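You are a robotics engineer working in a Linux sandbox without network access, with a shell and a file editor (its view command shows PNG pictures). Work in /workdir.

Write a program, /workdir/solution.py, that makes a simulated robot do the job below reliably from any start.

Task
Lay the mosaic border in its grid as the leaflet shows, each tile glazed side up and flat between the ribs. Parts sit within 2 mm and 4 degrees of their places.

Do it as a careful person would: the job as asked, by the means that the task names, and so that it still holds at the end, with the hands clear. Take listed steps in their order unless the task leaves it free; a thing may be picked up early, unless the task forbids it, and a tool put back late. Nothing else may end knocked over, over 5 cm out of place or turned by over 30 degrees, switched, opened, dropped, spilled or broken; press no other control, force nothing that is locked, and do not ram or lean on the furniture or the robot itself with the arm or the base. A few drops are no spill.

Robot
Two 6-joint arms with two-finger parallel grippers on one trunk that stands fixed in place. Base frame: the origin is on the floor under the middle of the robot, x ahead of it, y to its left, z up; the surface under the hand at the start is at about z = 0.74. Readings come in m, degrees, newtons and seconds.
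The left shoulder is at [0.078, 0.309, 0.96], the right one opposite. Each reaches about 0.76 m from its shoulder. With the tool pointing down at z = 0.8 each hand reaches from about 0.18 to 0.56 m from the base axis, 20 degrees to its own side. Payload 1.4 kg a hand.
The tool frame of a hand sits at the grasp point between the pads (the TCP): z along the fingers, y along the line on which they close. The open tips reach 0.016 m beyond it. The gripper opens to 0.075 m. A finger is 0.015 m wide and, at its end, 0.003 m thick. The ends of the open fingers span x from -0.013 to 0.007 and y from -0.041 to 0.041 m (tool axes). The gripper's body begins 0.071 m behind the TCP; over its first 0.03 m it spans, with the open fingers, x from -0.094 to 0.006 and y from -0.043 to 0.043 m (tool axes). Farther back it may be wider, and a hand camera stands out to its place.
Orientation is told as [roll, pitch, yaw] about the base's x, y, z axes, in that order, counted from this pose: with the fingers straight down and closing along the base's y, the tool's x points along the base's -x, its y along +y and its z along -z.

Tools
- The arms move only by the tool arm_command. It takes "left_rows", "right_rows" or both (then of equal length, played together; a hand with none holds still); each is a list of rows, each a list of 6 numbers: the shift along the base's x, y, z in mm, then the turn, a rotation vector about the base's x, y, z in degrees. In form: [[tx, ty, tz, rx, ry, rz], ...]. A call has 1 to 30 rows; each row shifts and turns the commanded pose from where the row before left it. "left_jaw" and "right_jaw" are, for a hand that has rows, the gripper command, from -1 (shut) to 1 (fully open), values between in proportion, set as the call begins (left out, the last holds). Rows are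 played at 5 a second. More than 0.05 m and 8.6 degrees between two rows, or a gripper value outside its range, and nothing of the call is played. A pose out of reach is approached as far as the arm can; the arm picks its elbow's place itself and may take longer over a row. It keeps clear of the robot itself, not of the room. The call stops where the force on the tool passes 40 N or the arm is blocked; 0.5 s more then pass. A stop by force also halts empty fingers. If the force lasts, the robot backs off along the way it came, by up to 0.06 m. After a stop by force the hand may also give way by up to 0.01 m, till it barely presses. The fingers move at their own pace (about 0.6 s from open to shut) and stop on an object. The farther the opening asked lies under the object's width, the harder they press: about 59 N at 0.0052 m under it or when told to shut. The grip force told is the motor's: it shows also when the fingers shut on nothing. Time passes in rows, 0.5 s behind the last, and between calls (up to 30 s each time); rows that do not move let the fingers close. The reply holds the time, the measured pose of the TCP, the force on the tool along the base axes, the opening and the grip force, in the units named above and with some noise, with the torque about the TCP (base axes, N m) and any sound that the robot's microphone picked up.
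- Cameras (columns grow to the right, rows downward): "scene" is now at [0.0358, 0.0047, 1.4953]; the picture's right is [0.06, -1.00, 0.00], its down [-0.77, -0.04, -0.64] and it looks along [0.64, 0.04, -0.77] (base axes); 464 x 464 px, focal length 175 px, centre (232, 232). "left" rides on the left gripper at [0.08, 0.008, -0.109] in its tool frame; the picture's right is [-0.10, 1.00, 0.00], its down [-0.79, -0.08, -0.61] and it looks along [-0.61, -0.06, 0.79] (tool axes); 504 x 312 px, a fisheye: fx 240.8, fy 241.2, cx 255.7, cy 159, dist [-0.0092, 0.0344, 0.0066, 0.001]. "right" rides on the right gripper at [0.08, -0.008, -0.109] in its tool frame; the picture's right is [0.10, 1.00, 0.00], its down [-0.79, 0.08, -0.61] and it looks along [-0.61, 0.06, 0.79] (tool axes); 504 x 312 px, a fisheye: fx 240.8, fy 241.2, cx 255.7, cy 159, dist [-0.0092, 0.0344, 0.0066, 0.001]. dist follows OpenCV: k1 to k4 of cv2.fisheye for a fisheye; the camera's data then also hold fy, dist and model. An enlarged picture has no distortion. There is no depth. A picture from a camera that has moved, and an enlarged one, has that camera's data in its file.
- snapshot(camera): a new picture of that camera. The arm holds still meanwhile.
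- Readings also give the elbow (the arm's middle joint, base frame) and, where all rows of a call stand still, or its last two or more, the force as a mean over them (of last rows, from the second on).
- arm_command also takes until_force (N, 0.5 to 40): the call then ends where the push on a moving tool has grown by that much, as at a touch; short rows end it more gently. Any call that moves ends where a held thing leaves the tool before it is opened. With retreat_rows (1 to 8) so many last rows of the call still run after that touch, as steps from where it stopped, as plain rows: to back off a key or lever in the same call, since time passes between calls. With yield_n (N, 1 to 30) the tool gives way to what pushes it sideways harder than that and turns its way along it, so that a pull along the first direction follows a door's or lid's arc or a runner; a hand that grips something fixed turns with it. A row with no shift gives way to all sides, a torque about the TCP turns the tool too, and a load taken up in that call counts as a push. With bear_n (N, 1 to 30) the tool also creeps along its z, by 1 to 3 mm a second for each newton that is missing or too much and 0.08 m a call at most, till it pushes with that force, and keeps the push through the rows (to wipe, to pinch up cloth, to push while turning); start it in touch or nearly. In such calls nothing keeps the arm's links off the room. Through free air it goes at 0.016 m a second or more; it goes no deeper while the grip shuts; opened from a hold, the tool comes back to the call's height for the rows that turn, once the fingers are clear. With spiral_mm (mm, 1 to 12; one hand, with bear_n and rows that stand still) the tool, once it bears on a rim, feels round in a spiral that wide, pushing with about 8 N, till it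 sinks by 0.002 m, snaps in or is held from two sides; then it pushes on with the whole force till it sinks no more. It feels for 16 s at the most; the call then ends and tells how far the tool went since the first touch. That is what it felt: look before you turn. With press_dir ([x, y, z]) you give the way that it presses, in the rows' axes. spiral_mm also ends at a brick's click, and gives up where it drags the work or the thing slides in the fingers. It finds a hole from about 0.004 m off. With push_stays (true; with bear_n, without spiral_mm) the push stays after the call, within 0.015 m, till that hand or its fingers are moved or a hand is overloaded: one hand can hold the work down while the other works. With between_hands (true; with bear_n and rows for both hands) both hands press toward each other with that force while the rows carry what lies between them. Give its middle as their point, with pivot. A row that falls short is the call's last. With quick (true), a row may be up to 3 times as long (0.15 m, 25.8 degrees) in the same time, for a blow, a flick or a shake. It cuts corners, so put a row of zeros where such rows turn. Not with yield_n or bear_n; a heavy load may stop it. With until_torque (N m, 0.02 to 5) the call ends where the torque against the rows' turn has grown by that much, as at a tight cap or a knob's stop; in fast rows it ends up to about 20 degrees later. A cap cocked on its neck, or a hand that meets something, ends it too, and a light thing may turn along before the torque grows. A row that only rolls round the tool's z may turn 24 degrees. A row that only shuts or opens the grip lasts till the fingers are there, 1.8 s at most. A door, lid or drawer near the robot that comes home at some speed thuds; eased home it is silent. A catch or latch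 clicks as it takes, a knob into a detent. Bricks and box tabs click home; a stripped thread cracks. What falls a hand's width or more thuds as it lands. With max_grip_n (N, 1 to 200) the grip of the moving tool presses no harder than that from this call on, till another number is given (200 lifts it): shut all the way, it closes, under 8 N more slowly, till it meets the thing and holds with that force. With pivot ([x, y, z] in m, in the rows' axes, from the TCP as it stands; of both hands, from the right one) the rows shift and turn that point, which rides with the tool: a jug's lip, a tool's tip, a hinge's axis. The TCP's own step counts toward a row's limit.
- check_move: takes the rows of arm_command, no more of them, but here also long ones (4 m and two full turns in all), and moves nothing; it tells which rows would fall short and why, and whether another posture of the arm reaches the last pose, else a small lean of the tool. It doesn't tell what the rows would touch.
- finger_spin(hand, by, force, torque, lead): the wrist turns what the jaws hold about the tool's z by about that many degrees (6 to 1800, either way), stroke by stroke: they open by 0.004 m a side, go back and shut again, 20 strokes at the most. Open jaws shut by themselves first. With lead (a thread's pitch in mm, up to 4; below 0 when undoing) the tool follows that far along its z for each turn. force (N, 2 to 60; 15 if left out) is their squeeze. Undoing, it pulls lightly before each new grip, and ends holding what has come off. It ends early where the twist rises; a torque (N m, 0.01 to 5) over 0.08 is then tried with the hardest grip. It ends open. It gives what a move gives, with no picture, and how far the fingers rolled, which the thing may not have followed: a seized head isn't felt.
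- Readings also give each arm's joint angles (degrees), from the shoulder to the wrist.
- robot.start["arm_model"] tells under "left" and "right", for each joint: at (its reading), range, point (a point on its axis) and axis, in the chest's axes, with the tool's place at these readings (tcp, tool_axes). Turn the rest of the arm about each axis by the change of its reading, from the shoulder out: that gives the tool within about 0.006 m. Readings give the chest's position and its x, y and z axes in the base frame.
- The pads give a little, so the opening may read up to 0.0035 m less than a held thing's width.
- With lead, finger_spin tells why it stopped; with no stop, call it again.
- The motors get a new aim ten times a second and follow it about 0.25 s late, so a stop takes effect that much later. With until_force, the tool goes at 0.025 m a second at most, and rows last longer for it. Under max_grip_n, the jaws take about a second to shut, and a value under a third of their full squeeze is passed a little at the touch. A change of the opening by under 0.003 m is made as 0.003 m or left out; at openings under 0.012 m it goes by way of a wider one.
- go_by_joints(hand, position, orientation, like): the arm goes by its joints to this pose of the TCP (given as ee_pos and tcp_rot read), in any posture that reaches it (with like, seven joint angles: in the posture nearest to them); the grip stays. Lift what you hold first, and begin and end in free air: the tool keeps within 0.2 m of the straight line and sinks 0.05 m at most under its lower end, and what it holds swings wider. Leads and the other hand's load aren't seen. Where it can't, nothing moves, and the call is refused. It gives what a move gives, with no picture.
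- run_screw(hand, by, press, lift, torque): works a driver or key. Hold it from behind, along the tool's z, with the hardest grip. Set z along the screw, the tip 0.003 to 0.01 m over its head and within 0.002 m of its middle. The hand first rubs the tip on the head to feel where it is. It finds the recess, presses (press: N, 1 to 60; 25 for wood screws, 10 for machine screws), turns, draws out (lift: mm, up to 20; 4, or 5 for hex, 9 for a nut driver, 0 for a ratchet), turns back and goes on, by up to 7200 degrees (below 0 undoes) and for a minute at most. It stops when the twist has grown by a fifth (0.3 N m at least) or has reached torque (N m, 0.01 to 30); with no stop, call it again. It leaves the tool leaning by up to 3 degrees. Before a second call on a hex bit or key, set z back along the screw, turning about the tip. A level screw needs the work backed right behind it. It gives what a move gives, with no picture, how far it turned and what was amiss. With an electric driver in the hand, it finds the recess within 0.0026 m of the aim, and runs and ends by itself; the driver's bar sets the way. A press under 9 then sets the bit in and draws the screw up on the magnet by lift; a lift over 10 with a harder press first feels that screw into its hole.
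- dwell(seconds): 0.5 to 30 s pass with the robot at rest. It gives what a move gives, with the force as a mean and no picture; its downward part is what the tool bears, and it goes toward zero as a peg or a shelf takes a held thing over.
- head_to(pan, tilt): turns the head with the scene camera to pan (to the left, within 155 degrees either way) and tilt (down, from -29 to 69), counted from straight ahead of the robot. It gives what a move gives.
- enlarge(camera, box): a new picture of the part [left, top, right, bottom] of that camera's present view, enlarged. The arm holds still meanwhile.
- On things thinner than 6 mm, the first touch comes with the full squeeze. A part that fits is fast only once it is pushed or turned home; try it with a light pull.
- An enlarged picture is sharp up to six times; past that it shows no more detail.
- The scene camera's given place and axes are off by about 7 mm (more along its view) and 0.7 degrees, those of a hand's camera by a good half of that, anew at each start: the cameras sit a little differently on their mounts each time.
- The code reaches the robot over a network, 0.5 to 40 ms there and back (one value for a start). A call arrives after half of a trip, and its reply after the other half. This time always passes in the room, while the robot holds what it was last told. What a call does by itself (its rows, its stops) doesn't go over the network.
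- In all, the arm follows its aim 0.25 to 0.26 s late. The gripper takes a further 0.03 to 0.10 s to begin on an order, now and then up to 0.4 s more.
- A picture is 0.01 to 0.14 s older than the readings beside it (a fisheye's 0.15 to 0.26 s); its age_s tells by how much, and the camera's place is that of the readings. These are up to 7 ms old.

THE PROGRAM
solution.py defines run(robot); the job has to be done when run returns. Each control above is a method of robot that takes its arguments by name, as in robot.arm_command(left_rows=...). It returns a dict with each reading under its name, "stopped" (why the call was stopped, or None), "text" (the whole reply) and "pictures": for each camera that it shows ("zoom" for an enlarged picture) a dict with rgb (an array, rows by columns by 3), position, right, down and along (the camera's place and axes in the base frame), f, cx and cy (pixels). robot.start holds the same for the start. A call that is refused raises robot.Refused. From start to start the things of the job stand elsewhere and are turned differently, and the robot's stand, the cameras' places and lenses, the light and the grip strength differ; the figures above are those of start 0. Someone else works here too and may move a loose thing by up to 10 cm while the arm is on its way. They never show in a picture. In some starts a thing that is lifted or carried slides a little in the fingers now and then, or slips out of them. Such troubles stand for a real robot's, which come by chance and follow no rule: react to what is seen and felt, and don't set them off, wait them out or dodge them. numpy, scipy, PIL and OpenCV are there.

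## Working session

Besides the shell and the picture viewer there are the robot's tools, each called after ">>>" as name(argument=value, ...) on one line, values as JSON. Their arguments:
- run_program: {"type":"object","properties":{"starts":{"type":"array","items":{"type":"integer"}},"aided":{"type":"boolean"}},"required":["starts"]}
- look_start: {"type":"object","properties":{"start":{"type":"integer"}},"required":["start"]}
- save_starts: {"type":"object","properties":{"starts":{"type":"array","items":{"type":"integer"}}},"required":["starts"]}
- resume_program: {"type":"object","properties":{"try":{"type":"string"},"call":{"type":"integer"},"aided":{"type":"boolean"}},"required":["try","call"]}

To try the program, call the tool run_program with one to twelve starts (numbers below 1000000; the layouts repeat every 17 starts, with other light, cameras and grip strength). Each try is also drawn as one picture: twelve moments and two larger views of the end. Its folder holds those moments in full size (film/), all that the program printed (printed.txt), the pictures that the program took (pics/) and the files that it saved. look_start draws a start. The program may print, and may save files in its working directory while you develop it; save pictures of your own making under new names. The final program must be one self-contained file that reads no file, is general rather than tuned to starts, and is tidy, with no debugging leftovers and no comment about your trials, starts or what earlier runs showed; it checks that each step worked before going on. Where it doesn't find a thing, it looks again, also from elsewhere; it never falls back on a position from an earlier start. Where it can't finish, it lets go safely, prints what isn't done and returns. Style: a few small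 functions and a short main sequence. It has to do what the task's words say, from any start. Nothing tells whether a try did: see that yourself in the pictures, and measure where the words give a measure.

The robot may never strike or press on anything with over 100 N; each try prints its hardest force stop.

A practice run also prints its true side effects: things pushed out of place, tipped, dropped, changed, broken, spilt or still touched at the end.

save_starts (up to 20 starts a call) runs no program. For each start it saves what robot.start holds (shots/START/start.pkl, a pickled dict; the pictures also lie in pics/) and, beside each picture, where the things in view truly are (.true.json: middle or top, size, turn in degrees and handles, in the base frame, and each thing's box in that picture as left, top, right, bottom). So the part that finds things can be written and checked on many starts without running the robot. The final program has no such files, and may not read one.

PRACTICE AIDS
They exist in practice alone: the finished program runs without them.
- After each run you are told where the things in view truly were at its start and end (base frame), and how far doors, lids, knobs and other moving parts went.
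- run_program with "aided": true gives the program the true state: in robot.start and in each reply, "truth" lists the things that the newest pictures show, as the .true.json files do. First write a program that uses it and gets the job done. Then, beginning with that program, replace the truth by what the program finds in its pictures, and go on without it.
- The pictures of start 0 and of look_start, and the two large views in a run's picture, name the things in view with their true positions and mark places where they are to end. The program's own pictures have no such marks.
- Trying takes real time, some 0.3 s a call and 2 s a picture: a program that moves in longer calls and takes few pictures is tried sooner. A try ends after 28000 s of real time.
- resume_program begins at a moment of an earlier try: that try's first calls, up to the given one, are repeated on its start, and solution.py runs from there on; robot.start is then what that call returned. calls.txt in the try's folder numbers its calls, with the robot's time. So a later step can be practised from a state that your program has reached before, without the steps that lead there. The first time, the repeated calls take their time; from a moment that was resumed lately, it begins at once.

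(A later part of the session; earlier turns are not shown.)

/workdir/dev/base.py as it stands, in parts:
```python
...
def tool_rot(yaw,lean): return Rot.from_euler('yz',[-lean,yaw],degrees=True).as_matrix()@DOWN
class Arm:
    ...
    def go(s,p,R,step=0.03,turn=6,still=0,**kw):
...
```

>>> run_program(starts=[0])

```text
start 0: the program ran to its end; ended at 45 s after 62 calls; force stops 0; side effects: none; picture: runs/004_start0/film.png
truly, at the start (base frame, m): mosaic grid middle [0.46, -0.02, 0.756], turned -90.0 degrees; square mosaic tile middle [0.505, -0.242, 0.754], turned -89.0 degrees; narrow mosaic tile middle [0.421, 0.284, 0.754], turned -92.0 degrees; square mosaic tile middle [0.598, -0.317, 0.754], turned -50.0 degrees; narrow mosaic tile middle [0.505, 0.202, 0.754], turned -86.0 degrees; square mosaic tile middle [0.587, -0.12, 0.754], turned -87.0 degrees; narrow mosaic tile middle [0.421, -0.324, 0.754], turned -87.0 degrees; square mosaic tile middle [0.505, -0.324, 0.754], turned -91.0 degrees; narrow mosaic tile middle [0.589, 0.202, 0.754], turned -90.0 degrees; square mosaic tile middle [0.505, 0.284, 0.754], turned -89.0 degrees; square mosaic tile middle [0.569, 0.089, 0.754], turned 17.0 degrees; narrow mosaic tile middle [0.437, -0.24, 0.754], turned -75.0 degrees; square mosaic tile middle [0.421, 0.202, 0.754], turned -92.0 degrees; narrow mosaic tile middle [0.587, -0.02, 0.754], turned -87.0 degrees; square mosaic tile middle [0.589, 0.284, 0.754], turned -93.0 degrees; square mosaic tile middle [0.589, -0.242, 0.754], turned -89.0 degrees
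truly, at the end (base frame, m): mosaic grid middle [0.46, -0.02, 0.756], turned -90.0 degrees; square mosaic tile middle [0.505, -0.242, 0.754], turned -89.0 degrees; narrow mosaic tile middle [0.421, 0.284, 0.754], turned -92.0 degrees; square mosaic tile middle [0.598, -0.317, 0.754], turned -50.0 degrees; narrow mosaic tile middle [0.505, 0.202, 0.754], turned -86.0 degrees; square mosaic tile middle [0.587, -0.12, 0.754], turned -87.0 degrees; narrow mosaic tile middle [0.421, -0.324, 0.754], turned -87.0 degrees; square mosaic tile middle [0.505, -0.324, 0.754], turned -91.0 degrees; narrow mosaic tile middle [0.589, 0.202, 0.754], turned -90.0 degrees; square mosaic tile middle [0.505, 0.284, 0.754], turned -89.0 degrees; square mosaic tile middle [0.569, 0.089, 0.754], turned 17.0 degrees; narrow mosaic tile middle [0.437, -0.24, 0.754], turned -75.0 degrees; square mosaic tile middle [0.421, 0.202, 0.754], turned -92.0 degrees; narrow mosaic tile middle [0.587, -0.02, 0.754], turned -87.0 degrees; square mosaic tile middle [0.589, 0.284, 0.754], turned -93.0 degrees; square mosaic tile middle [0.589, -0.242, 0.754], turned -89.0 degrees
-2.3  0.9] [-0.4 -0.2 -0.4] q [28.9 40.8  0.  90.7 30.4 99.1 27. ] F [-0.7  1.5  0.6] None [] 0.31
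left t 32.7 cmd [460.  90. 800.] err [-0.5 -1.5  0.6] [-0.3  0.  -0.4] q [28.8 40.7  0.  91.  30.4 99.1 27. ] F [-0.4  0.3 -1.1] None [] 0.32
left t 33.4 cmd [460.  90. 801.] err [-0.5 -1.3 -0.3] [-0.3  0.  -0.3] q [28.7 40.7  0.  91.  30.5 99.1 27. ] F [-0.4  0.3  0. ] None [] 0.5
left t 34.1 cmd [460.  90. 802.] err [-1.  -1.2 -1.3] [-0.2  0.1 -0.3] q [28.7 40.6  0.  90.9 30.6 99.1 27. ] F [ 0.7  0.2 -0.2] None [] 0.31
left t 34.9 cmd [460.  90. 803.] err [-1.2 -1.1 -1.2] [-0.2  0.1 -0.4] q [28.8 40.5  0.  90.9 30.9 99.1 27. ] F [-0.8 -0.6 -1.6] None [] 0.41
left t 35.6 cmd [460.  90. 804.] err [-0.9 -1.5 -1. ] [-0.2  0.1 -0.4] q [28.8 40.5  0.  90.6 31.1 99.1 27. ] F [ 0.1  1.  -1.2] None [] 0.32
left t 36.4 cmd [460.  90. 805.] err [-0.8 -1.6 -1.1] [-0.2  0.1 -0.4] q [28.8 40.4  0.  90.6 31.2 99.1 27. ] F [-0.3  0.  -0.4] None [] 0.3
left t 37.1 cmd [460.  90. 806.] err [-0.9 -1.3 -1.2] [-0.2  0.1 -0.4] q [28.7 40.3  0.  90.5 31.4 99.1 27. ] F [-1.3  0.5 -0.3] None [] 0.32
left t 37.8 cmd [460.  90. 805.] err [-0.8 -1.6  0. ] [-0.2  0.1 -0.4] q [28.8 40.3  0.  90.5 31.4 99.1 27. ] F [-0.2 -1.4 -0.7] None [] 0.31
left t 38.6 cmd [460.  90. 804.] err [-0.7 -1.4  0.8] [-0.2  0.1 -0.4] q [28.8 40.3  0.  90.5 31.4 99.1 27. ] F [ 0.6 -0.3  0.1] None [] 0.47
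left t 39.3 cmd [460.  90. 803.] err [-0.9 -1.   0.9] [-0.2  0.1 -0.4] q [28.7 40.3  0.  90.6 31.3 99.1 27. ] F [ 0.7 -0.2  1.5] None [] 0.31
left t 40.1 cmd [460.  90. 802.] err [-1.  -1.   1.6] [-0.2  0.1 -0.4] q [28.7 40.4  0.  90.6 31.3 99.1 27. ] F [0.4 1.2 0.4] None [] 0.35
left t 40.8 cmd [460.  90. 801.] err [-0.9 -1.3  2.1] [-0.2  0.1 -0.4] q [28.8 40.5  0.  90.6 31.1 99.1 27. ] F [0.  1.3 0.3] None [] 0.34
left t 41.5 cmd [460.  90. 800.] err [-0.9 -1.   2.1] [-0.2  0.1 -0.3] q [28.7 40.5  0.  90.8 30.9 99.2 27. ] F [-0.2  0.7  1.2] None [] 0.36
left t 42.3 cmd [460.  90. 799.] err [-1.1 -1.   1.3] [-0.2  0.1 -0.3] q [28.7 40.7  0.  91.  30.6 99.1 27. ] F [-1.6  0.1  0.5] None [] 0.31
left t 43.0 cmd [460.  90. 798.] err [-1.2 -0.8  1.3] [-0.2  0.2 -0.3] q [28.7 40.8  0.  91.  30.5 99.1 27. ] F [0.6 0.1 1.2] None [] 0.3
left t 43.8 cmd [460.  90. 799.] err [-1.1 -0.9  0.5] [-0.2  0.1 -0.4] q [28.7 40.8  0.  91.  30.5 99.1 27. ] F [-0.7  0.2 -0.2] None [] 0.47
left t 44.5 cmd [460.  90. 800.] err [-0.6 -1.4  0. ] [-0.2  0.1 -0.3] q [28.7 40.8  0.  90.9 30.5 99.1 27. ] F [-0.7 -0.4 -0.3] None [] 0.3
```

```bash
cd /workdir; cut -c1-260 runs/004_start0/printed.txt | head -90; ls runs/004_start0/pics; cat > dev/mont.py <<'E'
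import sys,glob
from PIL import Image,ImageDraw
def mont(files,out,cols=2,scale=1.0):
    ims=[Image.open(f).convert('RGB') for f in files]
    w=int(max(i.width for i in ims)*scale);h=int(max(i.height for i in ims)*scale)
    im=Image.new('RGB',(w*cols,h*((len(ims)+cols-1)//cols)))
    for k,(i,f) in enumerate(zip(ims,files)):
        i=i.resize((int(i.width*scale),int(i.height*scale)),Image.LANCZOS)
        ImageDraw.Draw(i).text((3,3),f.split('/')[-1],fill=(255,255,0))
        im.paste(i,(k%cols*w,k//cols*h))
    im.save(out)
if __name__=='__main__':
    mont(sys.argv[3:],'/workdir/pics/m.png',int(sys.argv[1]),float(sys.argv[2]))
E
python3 dev/mont.py 2 1.4 runs/004_start0/pics/00[1-9]*.png runs/004_start0/pics/01*.png
```

```text
left t 3.1 cmd [400. 100. 880.] err [-1.  -2.3  1.6] [-0.5 -0.3 -0.2] q [27.7 38.2  0.  75.9 65.4 89.7 27.6] F [-2.1  1.4 -0.6] None [] 1.34
clock: 3.1
left_ee_pos: [0.399, 0.0977, 0.8816]
left_tcp_rot: [-0.5, -0.3, -0.2]
left_wrist_force: [-2.1, 1.4, -0.6]
left_ft_torque: [-0.04, -0.01, 0.0]
left_gripper_width: 0.075
left_grip_force: 0.0
left_joint angles: [27.7, 38.2, 0.0, 75.9, 65.4, 89.7, 27.6]
left_elbow: [0.222, 0.2149, 1.168]
right_ee_pos: [0.2403, -0.4894, 0.9655]
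right_tcp_rot: [-0.5, 0.0, -0.4]
right_wrist_force: [0.4, 0.5, 0.7]
right_ft_torque: [-0.01, 0.01, 0.01]
right_gripper_width: 0.075
right_grip_force: 0.0
right_joint angles: [-40.0, 4.5, 0.0, 103.3, 72.0, 90.4, -39.6]
right_elbow: [0.091, -0.326, 1.223]
left joints allow a turn about the tool's z of: [150.0, -90.0]
chest position: [0.0001, -0.0001, 0.9599]
chest axes: [[1.0, 0.0, 0.0], [0.0, 1.0, 0.0], [0.0, 0.0, 1.0]]
head pan, tilt: [3.3, 50.3]
left t 4.5 cmd [460.  90. 800.] err [-0.8 -2.4  2.1] [-0.5 -0.2  0.3] q [25.5 58.1  0.  58.7 62.8 89.7 25.8] F [-2.9  1.1  1.2] None [] 0.58
0.49 times; it has an f, cx and cy of its own {'position': [0.3785, 0.0957, 0.9112], 'right': [0.0926, 0.9957, -0.0088], 'down': [0.7841, -0.0674, 0.6171], 'along': [0.6138, -0.0641, -0.7869], 'f': 117.5, 'cx': 251.8, 'cy': 251.8, 'age_s': 0.212, 'rgb': (504, 
1.74 times; it has an f, cx and cy of its own {'position': [0.3785, 0.0957, 0.9112], 'right': [0.0926, 0.9957, -0.0089], 'down': [0.7839, -0.0674, 0.6173], 'along': [0.614, -0.0642, -0.7867], 'f': 418.8, 'cx': 260.7, 'cy': 258.2, 'age_s': 0.219, 'rgb': (504, 5
3.85 times; it has an f, cx and cy of its own {'position': [0.3785, 0.0956, 0.9112], 'right': [0.0926, 0.9957, -0.0089], 'down': [0.7838, -0.0674, 0.6174], 'along': [0.6141, -0.0643, -0.7866], 'f': 926.6, 'cx': 254.9, 'cy': 207.5, 'age_s': 0.226, 'rgb': (504, 
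5.43 times; it has an f, cx and cy of its own {'position': [0.3785, 0.0956, 0.9112], 'right': [0.0926, 0.9957, -0.009], 'down': [0.7838, -0.0674, 0.6175], 'along': [0.6142, -0.0643, -0.7866], 'f': 1308.5, 'cx': 633.2, 'cy': 186.8, 'age_s': 0.199, 'rgb': (504, 
5.46 times; it has an f, cx and cy of its own {'position': [0.3786, 0.0956, 0.9112], 'right': [0.0927, 0.9957, -0.009], 'down': [0.7837, -0.0674, 0.6175], 'along': [0.6142, -0.0643, -0.7865], 'f': 1313.8, 'cx': -122.6, 'cy': 186.8, 'age_s': 0.205, 'rgb': (504,
left t 6.7 cmd [460.  90. 800.] err [-0.2 -1.8  0.9] [-0.2  0.1  0.2] q [25.4 58.7  0.  57.9 63.4 89.8 25.6] F [-2.6  1.  -0.1] None [] 0.71
left t 8.9 cmd [460.  90. 800.] err [-1.5 -0.7 -1.1] [-0.1  0.4 -0.1] q [28.7 41.   0.  90.8 30.8 99.1 27.1] F [ 1.8 -0.1 -0.8] None [] 0.85
clock: 8.9
left_ee_pos: [0.4585, 0.0893, 0.7989]
left_tcp_rot: [-0.1, -19.6, -0.1]
left_wrist_force: [1.8, -0.1, -0.8]
left_mean force: [1.4, -0.68, -0.3]
left_ft_torque: [-0.04, 0.02, 0.02]
left_gripper_width: 0.0491
left_grip_force: 0.1
left_joint angles: [28.7, 41.0, 0.0, 90.8, 30.8, 99.1, 27.1]
left_elbow: [0.229, 0.2069, 1.1589]
right_ee_pos: [0.2403, -0.4894, 0.9655]
right_tcp_rot: [-0.5, 0.0, -0.4]
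right_wrist_force: [0.0, -1.1, 1.0]
right_mean force: [0.09, -0.04, -0.02]
right_ft_torque: [0.0, -0.03, 0.02]
right_gripper_width: 0.075
right_grip_force: 0.0
right_joint angles: [-40.0, 4.5, 0.0, 103.3, 72.0, 90.4, -39.6]
right_elbow: [0.091, -0.326, 1.223]
left joints allow a turn about the tool's z of: [150.0, -90.0]
chest position: [0.0001, -0.0001, 0.9599]
chest axes: [[1.0, 0.0, 0.0], [0.0, 1.0, 0.0], [0.0, 0.0, 1.0]]
head pan, tilt: [3.3, 50.3]
left t 9.7 cmd [461.  90. 800.] err [-2.3 -0.7 -1.2] [-0.1  0.4 -0.1] q [28.7 41.   0.  90.7 30.8 99.1 27.1] F [-1.   0.4 -0.4] None [] 0.33
left t 10.4 cmd [462.  90. 800.] err [-2.6 -0.6 -1. ] [-0.2  0.3 -0.2] q [28.6 41.   0.  90.7 30.8 99.1 27.1] F [-0.4  0.9 -1. ] None [] 0.31
left t 11.2 cmd [463.  90. 800.] err [-0.8 -1.5  1.1] [-0.4 -0.  -0. ] q [28.5 41.1  0.  90.1 30.9 99.1 27.1] F [-1.5  1.   0.8] None [] 0.31
left t 11.9 cmd [464.  90. 800.] err [-1.3 -1.1  0.7] [-0.4 -0.  -0. ] q [28.5 41.2  0.  90.  30.9 99.1 27.1] F [-1.8  0.9  1.2] None [] 0.36
left t 12.7 cmd [465.  90. 800.] err [-0.1 -2.   1.7] [-0.5 -0.2  0. ] q [28.5 41.4  0.  89.4 31.  99.1 27.1] F [-1.5  1.3 -0.3] None [] 0.49
left t 13.4 cmd [466.  90. 800.] err [ 0.5 -2.3  1.8] [-0.5 -0.3  0. ] q [28.4 41.6  0.  89.  31.2 99.1 27.1] F [-0.4 -0.1 -0.1] None [] 0.33
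left t 14.1 cmd [465.  90. 800.] err [-0.3 -1.6  0.7] [-0.4 -0.  -0. ] q [28.4 41.6  0.  89.4 31.2 99.1 27.1] F [ 1.2 -0.4 -0.5] None [] 0.32
left t 14.9 cmd [464.  90. 800.] err [-1.2 -0.9 -0.6] [-0.2  0.2  0. ] q [28.5 41.5  0.  89.7 31.1 99.1 27.1] F [ 1.  -1.3 -0.9] None [] 0.4
left t 15.6 cmd [463.  90. 800.] err [-0.2 -0.9 -0.7] [-0.2  0.2  0. ] q [28.5 41.5  0.  89.7 31.1 99.1 27.1] F [ 0.5 -1.9 -0.3] None [] 0.3
left t 16.4 cmd [462.  90. 800.] err [-1.3 -0.7 -1.1] [-0.1  0.4 -0. ] q [28.5 41.3  0.  90.2 31.  99.1 27.1] F [ 1.8 -0.8  0.1] None [] 0.3
left t 17.1 cmd [461.  90. 800.] err [-0.9 -0.5 -1.3] [-0.1  0.4 -0.1] q [28.6 41.2  0.  90.4 30.9 99.1 27.1] F [1.6 0.1 0.2] None [] 0.3
left t 17.8 cmd [460.  90. 800.] err [-1.4 -0.4 -1.8] [-0.1  0.4 -0.1] q [28.6 41.1  0.  90.8 30.8 99.1 27.1] F [ 0.8 -0.1 -0.8] None [] 0.5
left t 18.6 cmd [459.  90. 800.] err [-1.9  0.1 -1.4] [-0.1  0.4 -0.2] q [28.7 40.7  0.  91.2 30.6 99.1 27.1] F [ 1.6 -0.6 -0.5] None [] 0.31
left t 19.3 cmd [458.  90. 800.] err [-0.8 -0.5 -1.2] [-0.1  0.4 -0.2] q [28.8 40.7  0.  91.2 30.6 99.1 27.1] F [ 1.4 -0.1  0. ] None [] 0.31
left t 20.1 cmd [459.  90. 800.] err [-1.5 -0.2 -1.2] [-0.1  0.4 -0.2] q [28.7 40.7  0.  91.2 30.6 99.1 27.1] F [ 0.1 -0.7 -0.7] None [] 0.37
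left t 20.8 cmd [460.  90. 800.] err [-2.  -0.3 -0.9] [-0.2  0.3 -0.3] q [28.7 40.8  0.  91.1 30.6 99.1 27.1] F [-1.8  0.9  0. ] None [] 0.31
left t 21.5 cmd [460.  91. 800.] err [-1.3 -1.5 -0.2] [-0.2  0.2 -0.2] q [28.7 40.7  0.  91.1 30.6 99.1 27.1] F [ 1.2 -1.3 -0.4] None [] 0.35
left t 22.3 cmd [460.  92. 800.] err [-1.9 -1.4 -0.8] [-0.1  0.3 -0.1] q [28.6 40.7  0.  91.2 30.6 99.1 27.1] F [ 1.2 -1.1 -0.5] None [] 0.3
left t 23.0 cmd [460.  93. 800.] err [-1.4 -1.6 -0.7] [-0.1  0.3 -0. ] q [28.5 40.7  0.  91.2 30.6 99.1 27.1] F [ 1.2 -0.2  0.7] None [] 0.57
left t 23.8 cmd [460.  94. 800.] err [-1.6 -1.2 -0.6] [-0.1  0.3  0.1] q [28.3 40.5  0.  91.5 30.5 99.1 26.9] F [ 1.6 -0.9 -0.5] None [] 0.31
left t 24.5 cmd [460.  95. 800.] err [-2.1 -1.  -1.3] [-0.1  0.3  0.1] q [28.2 40.5  0.  91.8 30.3 99.1 26.9] F [ 1.5 -1.1  0.6] None [] 0.29
left t 25.2 cmd [460.  96. 800.] err [-1.4 -1.2 -0.8] [-0.1  0.3  0.1] q [28.1 40.4  0.  91.8 30.3 99.1 26.8] F [ 1.2 -1.3 -1. ] None [] 0.29
left t 26.0 cmd [460.  95. 800.] err [-1.8 -1.  -0.8] [-0.1  0.3 -0. ] q [28.2 40.4  0.  91.8 30.3 99.1 26.8] F [ 1.3  0.3 -0.3] None [] 0.3
left t 26.7 cmd [460.  94. 800.] err [-1.8  0.  -0.8] [-0.1  0.3 -0. ] q [28.2 40.4  0.  91.8 30.3 99.1 26.8] F [ 0.4 -0.2 -0.6] None [] 0.3
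left t 27.5 cmd [460.  93. 800.] err [-0.2 -0.7  0.6] [-0.2 -0.  -0.1] q [28.3 40.4  0.  91.4 30.3 99.1 26.8] F [ 0.9  0.5 -0.3] None [] 0.31
left t 28.2 cmd [460.  92. 800.] err [-0.5 -0.9  0.4] [-0.2  0.  -0.3] q [28.5 40.5  0.  91.4 30.3 99.1 26.8] F [-0.2  1.1 -0.7] None [] 0.48
left t 29.0 cmd [460.  91. 800.] err [-0.5  0.   0.5] [-0.2  0.  -0.3] q [28.5 40.4  0.  91.4 30.3 99.1 26.8] F [-0.5  0.  -0.3] None [] 0.31
left t 29.7 cmd [460.  90. 800.] err [-0.3 -0.8  1.3] [-0.3 -0.2 -0.4] q [28.7 40.5  0.  91.2 30.3 99.1 26.9] F [-1.5  0.5  0.8] None [] 0.32
left t 30.4 cmd [460.  89. 800.] err [-0.2 -0.9  1.2] [-0.4 -0.2 -0.4] q [28.8 40.6  0.  91.  30.3 99.1 26.9] F [-1.   0.7  0.8] None [] 0.31
left t 31.2 cmd [460.  88. 800.] err [ 0.1 -1.2  0.9] [-0.4 -0.2 -0.4] q [28.9 40.7  0.  90.8 30.4 99.1 27. ] F [-0.7  0.6  0.5] None [] 0.32
left t 31.9 cmd [460.  89. 800.] err [ 0.1 -2.3  0.9] [-0.4 -0.2 -0.4] q [28.9 40.8  0.  90.7 30.4 99.1 27. ] F [-0.7  1.5  0.6] None [] 0.31
left t 32.7 cmd [460.  90. 800.] err [-0.5 -1.5  0.6] [-0.3  0.  -0.4] q [28.8 40.7  0.  91.  30.4 99.1 27. ] F [-0.4  0.3 -1.1] None [] 0.32
left t 33.4 cmd [460.  90. 801.] err [-0.5 -1.3 -0.3] [-0.3  0.  -0.3] q [28.7 40.7  0.  91.  30.5 99.1 27. ] F [-0.4  0.3  0. ] None [] 0.5
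left t 34.1 cmd [460.  90. 802.] err [-1.  -1.2 -1.3] [-0.2  0.1 -0.3] q [28.7 40.6  0.  90.9 30.6 99.1 27. ] F [ 0.7  0.2 -0.2] None [] 0.31
left t 34.9 cmd [460.  90. 803.] err [-1.2 -1.1 -1.2] [-0.2  0.1 -0.4] q [28.8 40.5  0.  90.9 30.9 99.1 27. ] F [-0.8 -0.6 -1.6] None [] 0.41
left t 35.6 cmd [460.  90. 804.] err [-0.9 -1.5 -1. ] [-0.2  0.1 -0.4] q [28.8 40.5  0.  90.6 31.1 99.1 27. ] F [ 0.1  1.  -1.2] None [] 0.32
left t 36.4 cmd [460.  90. 805.] err [-0.8 -1.6 -1.1] [-0.2  0.1 -0.4] q [28.8 40.4  0.  90.6 31.2 99.1 27. ] F [-0.3  0.  -0.4] None [] 0.3
000_left.json
000_left.png
000_right.json
000_right.png
000_scene.json
000_scene.png
003_left.json
003_left.png
004_zoom.json
004_zoom.png
005_zoom.json
005_zoom.png
006_zoom.json
006_zoom.png
007_zoom.json
007_zoom.png
008_zoom.json
008_zoom.png
011_zoom.json
011_zoom.png
012_zoom.json
012_zoom.png
014_zoom.json
014_zoom.png
015_zoom.json
015_zoom.png
```

View /workdir/pics/m.png

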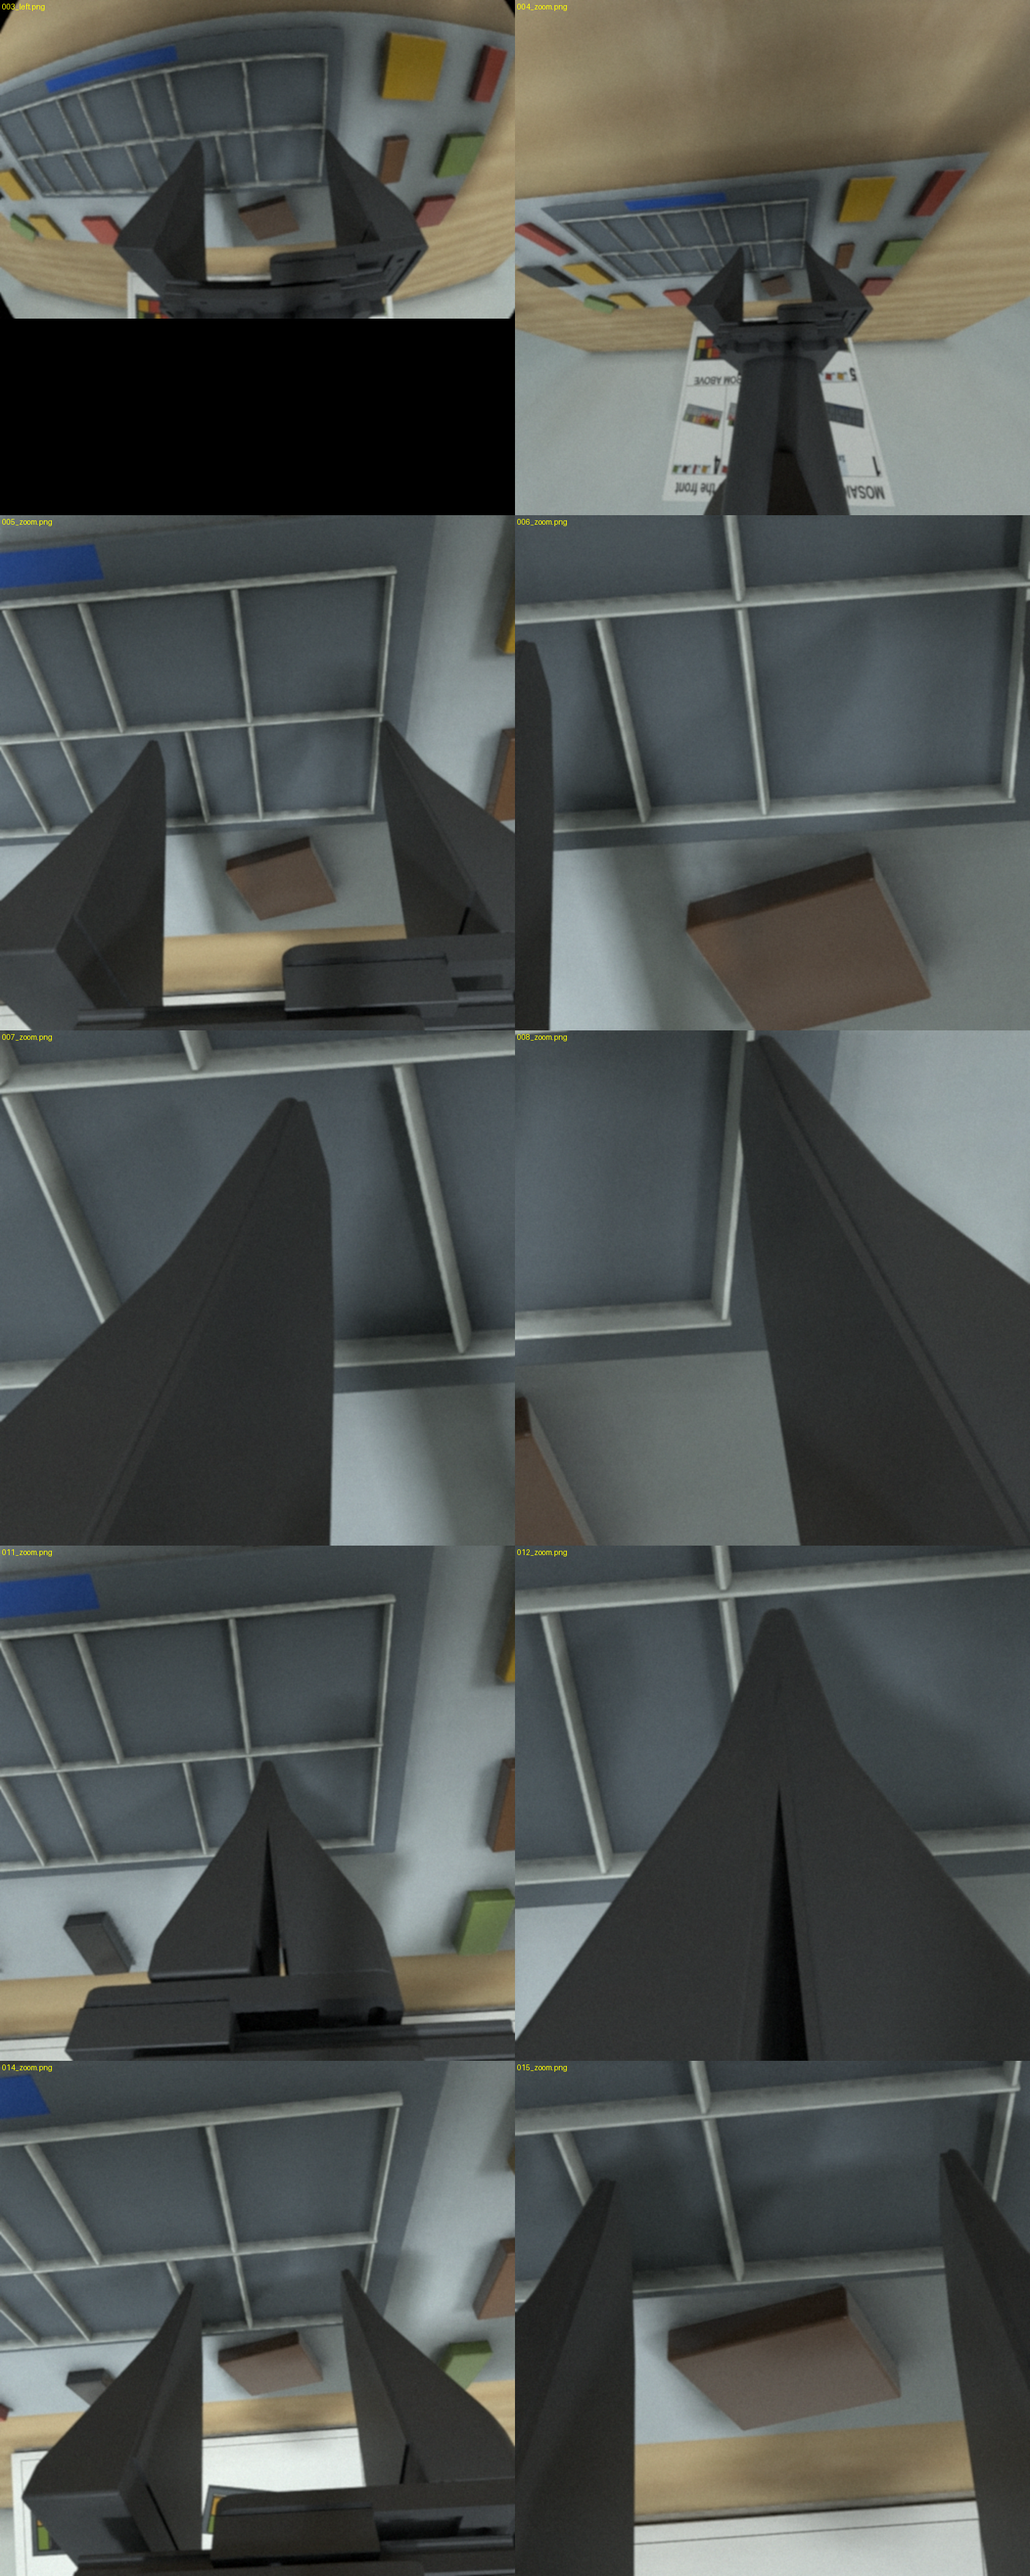

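```bash
cd /workdir; python3 - <<'E'
from PIL import Image
import numpy as np
ims=[np.asarray(Image.open(f'runs/004_start0/pics/{n:03d}_zoom.png').convert('RGB')).astype(float) for n in (6,7,8,15)]
im=Image.new('RGB',(1600,1600))
for k,a in enumerate(ims):
    a=np.clip((a/170)**0.8*255,0,255).astype(np.uint8)
    im.paste(Image.fromarray(a).resize((800,800),Image.BICUBIC),(k%2*800,k//2*800))
im.save('pics/m.png')
E
```

```text
(no output)
```

View /workdir/pics/m.png

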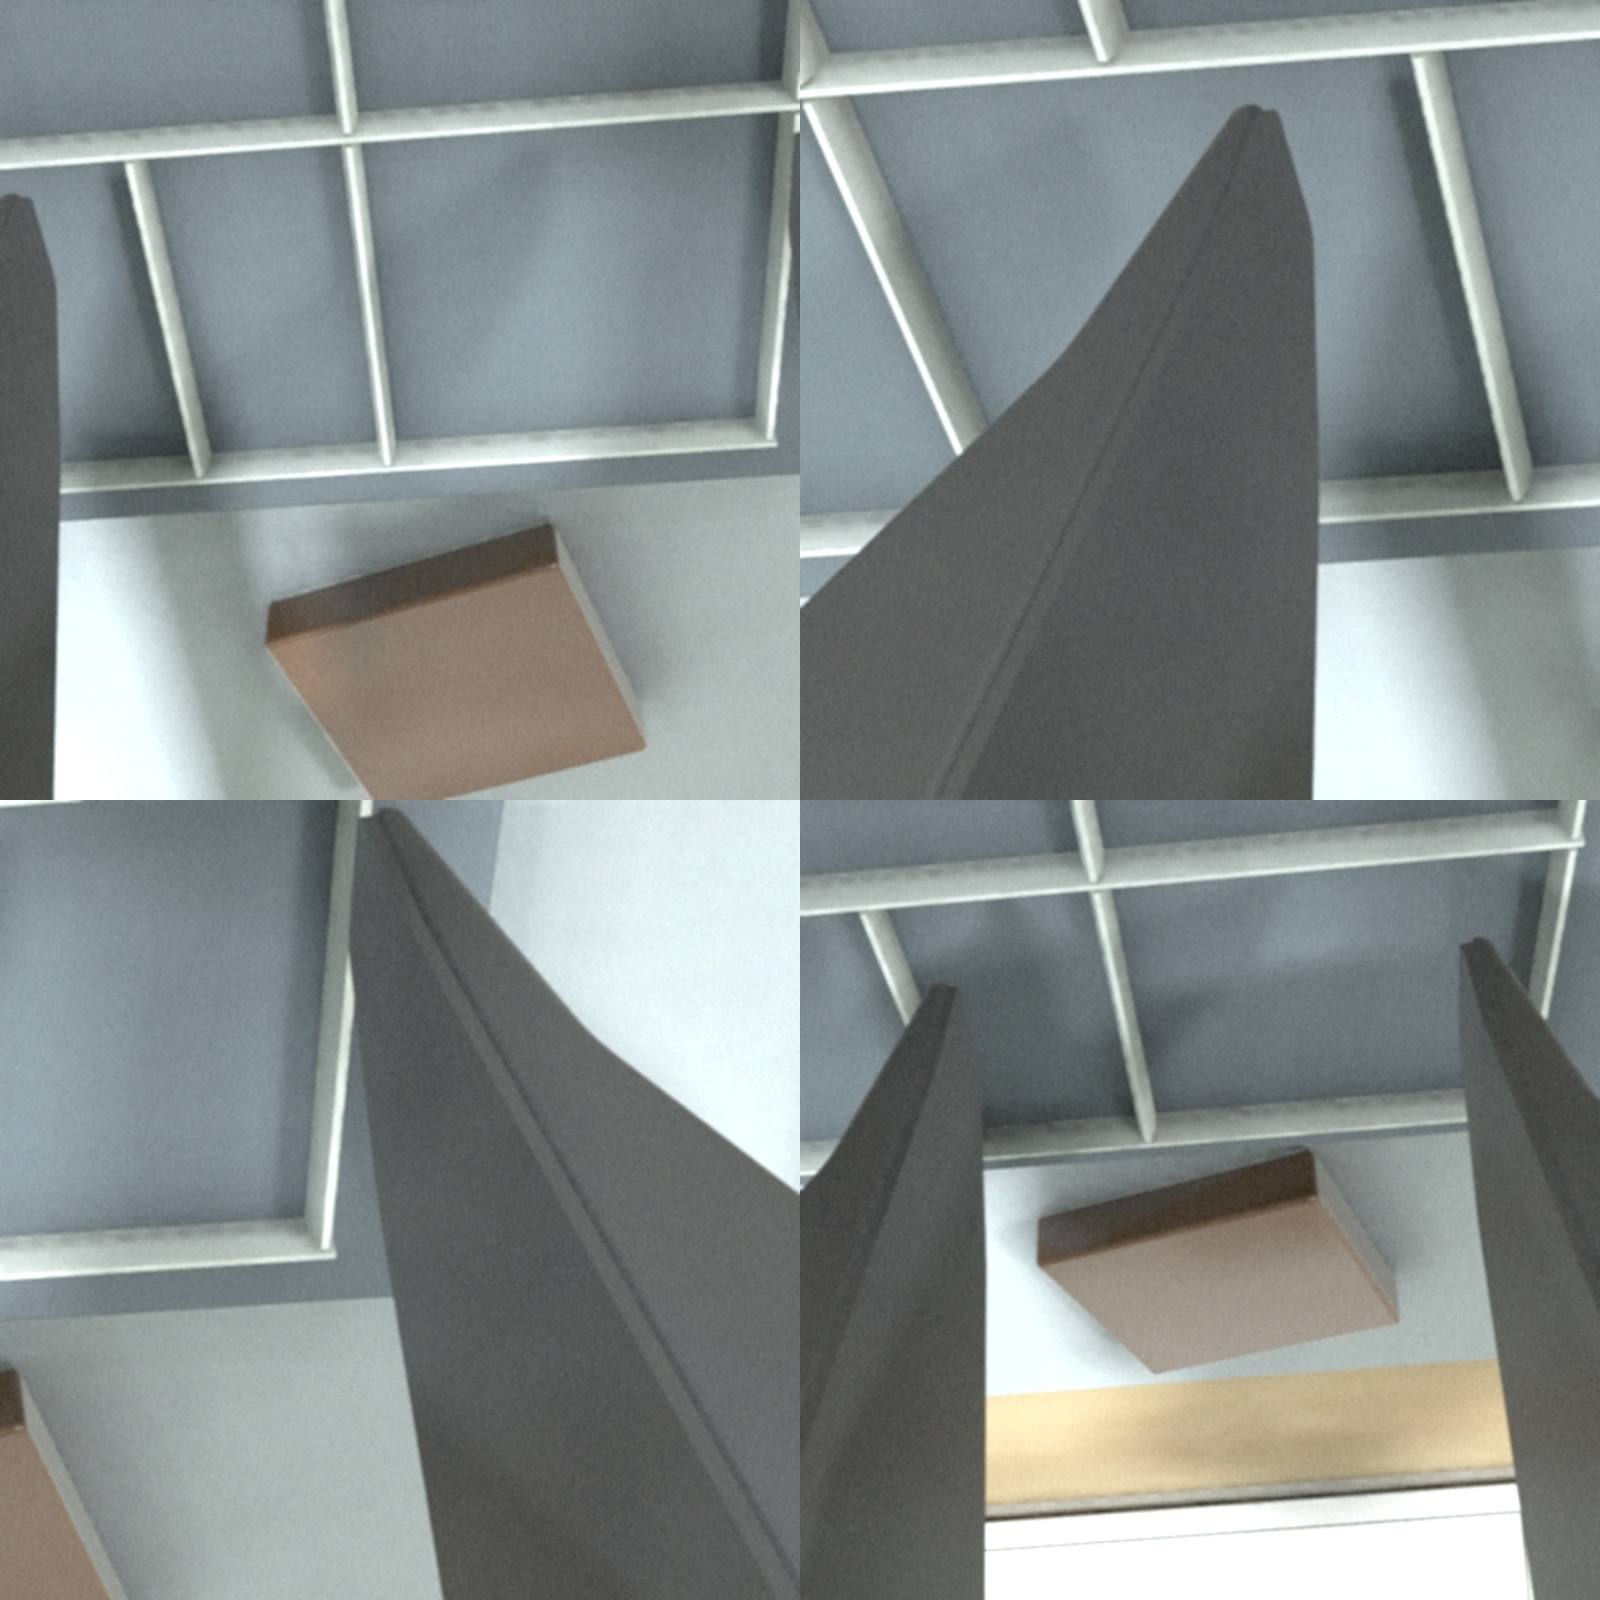

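```bash
cd /workdir; cat > dev/logger.py <<'E'
import pickle as _pk
class Logged:
    def __init__(s,robot):
        s._r=robot; s.start=robot.start; s.Refused=robot.Refused; s.log=[('start',{},s._strip(robot.start))]
    def _strip(s,r):
        o={k:v for k,v in r.items() if k!='pictures'}
        o['pictures']={c:{k:v for k,v in p.items() if k!='rgb'} for c,p in r.get('pictures',{}).items()}
        return o
    def __getattr__(s,n):
        f=getattr(s._r,n)
        def g(**k):
            try: r=f(**k)
            except s.Refused as e:
                s.log.append((n,k,{'refused':str(e)})); raise
            s.log.append((n,k,s._strip(r))); return r
        return g
    def save(s): _pk.dump(s.log,open('log.pkl','wb'))
_run=run
def run(robot):
    L=Logged(robot)
    try: _run(L)
    finally: L.save()
E
cat > dev/e2.py <<'E'
def zoom(robot,side,u,v,half):
    return robot.enlarge(camera=side,box=[u-half,v-half,u+half,v+half])
def run(robot):
    np.set_printoptions(precision=1,suppress=True,linewidth=200)
    A={s:Arm(robot,s) for s in('left','right')}
    for s,g in(('left',1),('right',-1)):
        A[s].go([0.40,0.22*g,0.98],tool_rot(0,15),still=3)
    for s,g in(('left',1),('right',-1)):
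        robot.snapshot(camera=s)
        for u in (110,250,390):
            zoom(robot,s,u,85,85)
    A['right'].go([0.28,-0.42,0.98],tool_rot(0,0))
    A['left'].go([0.48,0.05,0.93],tool_rot(0,62),still=3)
    robot.snapshot(camera='left')
    zoom(robot,'left',255,110,110)
E
cat dev/base.py dev/e2.py dev/logger.py > solution.py
```

```text
(no output)
```

>>> run_program(starts=[1,4])

```text
start 1: the program ran to its end; ended at 10 s after 14 calls; force stops 0; side effects: none; picture: runs/005_start1/film.png
truly, at the start (base frame, m): mosaic grid middle [0.46, -0.02, 0.756], turned -90.0 degrees; square mosaic tile middle [0.505, -0.242, 0.754], turned -89.0 degrees; narrow mosaic tile middle [0.439, 0.266, 0.754], turned -165.0 degrees; square mosaic tile middle [0.589, -0.324, 0.754], turned -91.0 degrees; narrow mosaic tile middle [0.505, 0.202, 0.754], turned -86.0 degrees; square mosaic tile middle [0.587, -0.12, 0.754], turned -87.0 degrees; narrow mosaic tile middle [0.421, -0.324, 0.754], turned -87.0 degrees; square mosaic tile middle [0.505, -0.324, 0.754], turned -91.0 degrees; narrow mosaic tile middle [0.589, 0.202, 0.754], turned -90.0 degrees; square mosaic tile middle [0.507, 0.27, 0.754], turned -39.0 degrees; square mosaic tile middle [0.587, 0.08, 0.754], turned -94.0 degrees; narrow mosaic tile middle [0.421, -0.242, 0.754], turned -90.0 degrees; square mosaic tile middle [0.435, 0.186, 0.754], turned 173.0 degrees; narrow mosaic tile middle [0.587, -0.02, 0.754], turned -87.0 degrees; square mosaic tile middle [0.589, 0.284, 0.754], turned -93.0 degrees; square mosaic tile middle [0.582, -0.254, 0.754], turned 70.0 degrees
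truly, at the end (base frame, m): mosaic grid middle [0.46, -0.02, 0.756], turned -90.0 degrees; square mosaic tile middle [0.505, -0.242, 0.754], turned -89.0 degrees; narrow mosaic tile middle [0.439, 0.266, 0.754], turned -165.0 degrees; square mosaic tile middle [0.589, -0.324, 0.754], turned -91.0 degrees; narrow mosaic tile middle [0.505, 0.202, 0.754], turned -86.0 degrees; square mosaic tile middle [0.587, -0.12, 0.754], turned -87.0 degrees; narrow mosaic tile middle [0.421, -0.324, 0.754], turned -87.0 degrees; square mosaic tile middle [0.505, -0.324, 0.754], turned -91.0 degrees; narrow mosaic tile middle [0.589, 0.202, 0.754], turned -90.0 degrees; square mosaic tile middle [0.507, 0.27, 0.754], turned -39.0 degrees; square mosaic tile middle [0.587, 0.08, 0.754], turned -94.0 degrees; narrow mosaic tile middle [0.421, -0.242, 0.754], turned -90.0 degrees; square mosaic tile middle [0.435, 0.186, 0.754], turned 173.0 degrees; narrow mosaic tile middle [0.587, -0.02, 0.754], turned -87.0 degrees; square mosaic tile middle [0.589, 0.284, 0.754], turned -93.0 degrees; square mosaic tile middle [0.582, -0.254, 0.754], turned 70.0 degrees
left t 2.9 cmd [400. 220. 980.] err [0.2 0.8 0.4] [-0.1  0.2 -0.3] q [13.  12.8  0.  89.5 63.2 93.1 12.3] F [-0.9 -0.1 -0.1] None [] 1.21
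right t 5.0 cmd [ 400. -220.  980.] err [-0.8  3.2  0.1] [0.1 0.1 0. ] q [13.7 12.7  0.  89.6 63.2 93.3 13.2] F [-0.6  0.  -0.3] None [] 0.81
right t 7.4 cmd [ 280. -420.  980.] err [ 0.7 -0.9 -1.7] [-0.  -0.6 -0.3] q [-24.7   3.6   0.  101.1  74.8  89.7 -24.5] F [0.7 0.2 0.6] None [] 1.09
left t 10.1 cmd [480.  50. 930.] err [-0.6  0.2  1.3] [-0.2  0.1 -0.1] q [ 40.3  18.2   0.  113.9  -7.2 124.6  21.9] F [0.4 0.  0.7] None [] 1.09

start 4: the program ran to its end; ended at 10 s after 14 calls; force stops 0; side effects: none; picture: runs/005_start4/film.png
truly, at the start (base frame, m): mosaic grid middle [0.464, 0.124, 0.756], turned -92.0 degrees; square mosaic tile middle [0.501, -0.099, 0.754], turned -91.0 degrees; narrow mosaic tile middle [0.435, 0.429, 0.754], turned -94.0 degrees; square mosaic tile middle [0.582, -0.184, 0.754], turned -92.0 degrees; narrow mosaic tile middle [0.516, 0.345, 0.754], turned -88.0 degrees; square mosaic tile middle [0.587, 0.02, 0.754], turned -89.0 degrees; narrow mosaic tile middle [0.414, -0.178, 0.754], turned -89.0 degrees; square mosaic tile middle [0.498, -0.181, 0.754], turned -93.0 degrees; narrow mosaic tile middle [0.61, 0.351, 0.754], turned 121.0 degrees; square mosaic tile middle [0.519, 0.427, 0.754], turned -91.0 degrees; square mosaic tile middle [0.594, 0.22, 0.754], turned -95.0 degrees; narrow mosaic tile middle [0.43, -0.094, 0.754], turned -44.0 degrees; square mosaic tile middle [0.432, 0.347, 0.754], turned -94.0 degrees; narrow mosaic tile middle [0.591, 0.12, 0.754], turned -89.0 degrees; square mosaic tile middle [0.603, 0.424, 0.754], turned -95.0 degrees; square mosaic tile middle [0.585, -0.102, 0.754], turned -90.0 degrees
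truly, at the end (base frame, m): mosaic grid middle [0.464, 0.124, 0.756], turned -92.0 degrees; square mosaic tile middle [0.501, -0.099, 0.754], turned -91.0 degrees; narrow mosaic tile middle [0.435, 0.429, 0.754], turned -94.0 degrees; square mosaic tile middle [0.582, -0.184, 0.754], turned -92.0 degrees; narrow mosaic tile middle [0.516, 0.345, 0.754], turned -88.0 degrees; square mosaic tile middle [0.587, 0.02, 0.754], turned -89.0 degrees; narrow mosaic tile middle [0.414, -0.178, 0.754], turned -89.0 degrees; square mosaic tile middle [0.498, -0.181, 0.754], turned -93.0 degrees; narrow mosaic tile middle [0.61, 0.351, 0.754], turned 121.0 degrees; square mosaic tile middle [0.519, 0.427, 0.754], turned -91.0 degrees; square mosaic tile middle [0.594, 0.22, 0.754], turned -95.0 degrees; narrow mosaic tile middle [0.43, -0.094, 0.754], turned -44.0 degrees; square mosaic tile middle [0.432, 0.347, 0.754], turned -94.0 degrees; narrow mosaic tile middle [0.591, 0.12, 0.754], turned -89.0 degrees; square mosaic tile middle [0.603, 0.424, 0.754], turned -95.0 degrees; square mosaic tile middle [0.585, -0.102, 0.754], turned -90.0 degrees
left t 1.8 cmd [400. 220. 980.] err [-2.5 -1.7 -0.2] [-0.2  0.4  0.2] q [13.5 12.6  0.  89.8 63.4 93.3 13.3] F [-1.4 -0.3 -0.8] None [] 0.74
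right t 4.5 cmd [ 400. -220.  980.] err [-1.6 -0.1  1.3] [0.1 0.4 0.2] q [13.2 12.6  0.  89.5 63.6 93.2 12.6] F [-1.1  0.2 -0.8] None [] 1.09
right t 6.9 cmd [ 280. -420.  980.] err [-1.   0.4  0.7] [-0.1 -0.2 -0.5] q [-24.5   3.4   0.  100.9  75.5  90.  -24. ] F [ 0.1 -0.1  0.1] None [] 0.95
left t 9.7 cmd [480.  50. 930.] err [-1.1 -0.7  1.2] [-0.1  0.5 -0.4] q [ 40.4  18.3   0.  113.6  -6.6 124.4  21.9] F [-0.5  0.2 -0.1] None [] 1.28
```

```bash
cd /workdir; python3 dev/mont.py 4 0.8 runs/005_start[14]/pics/00[1-9]*.png runs/005_start[14]/pics/01*.png; ls runs/005_start1
```

```text
calls.txt
film
film.png
log.pkl
pics
printed.txt
solution.py
```

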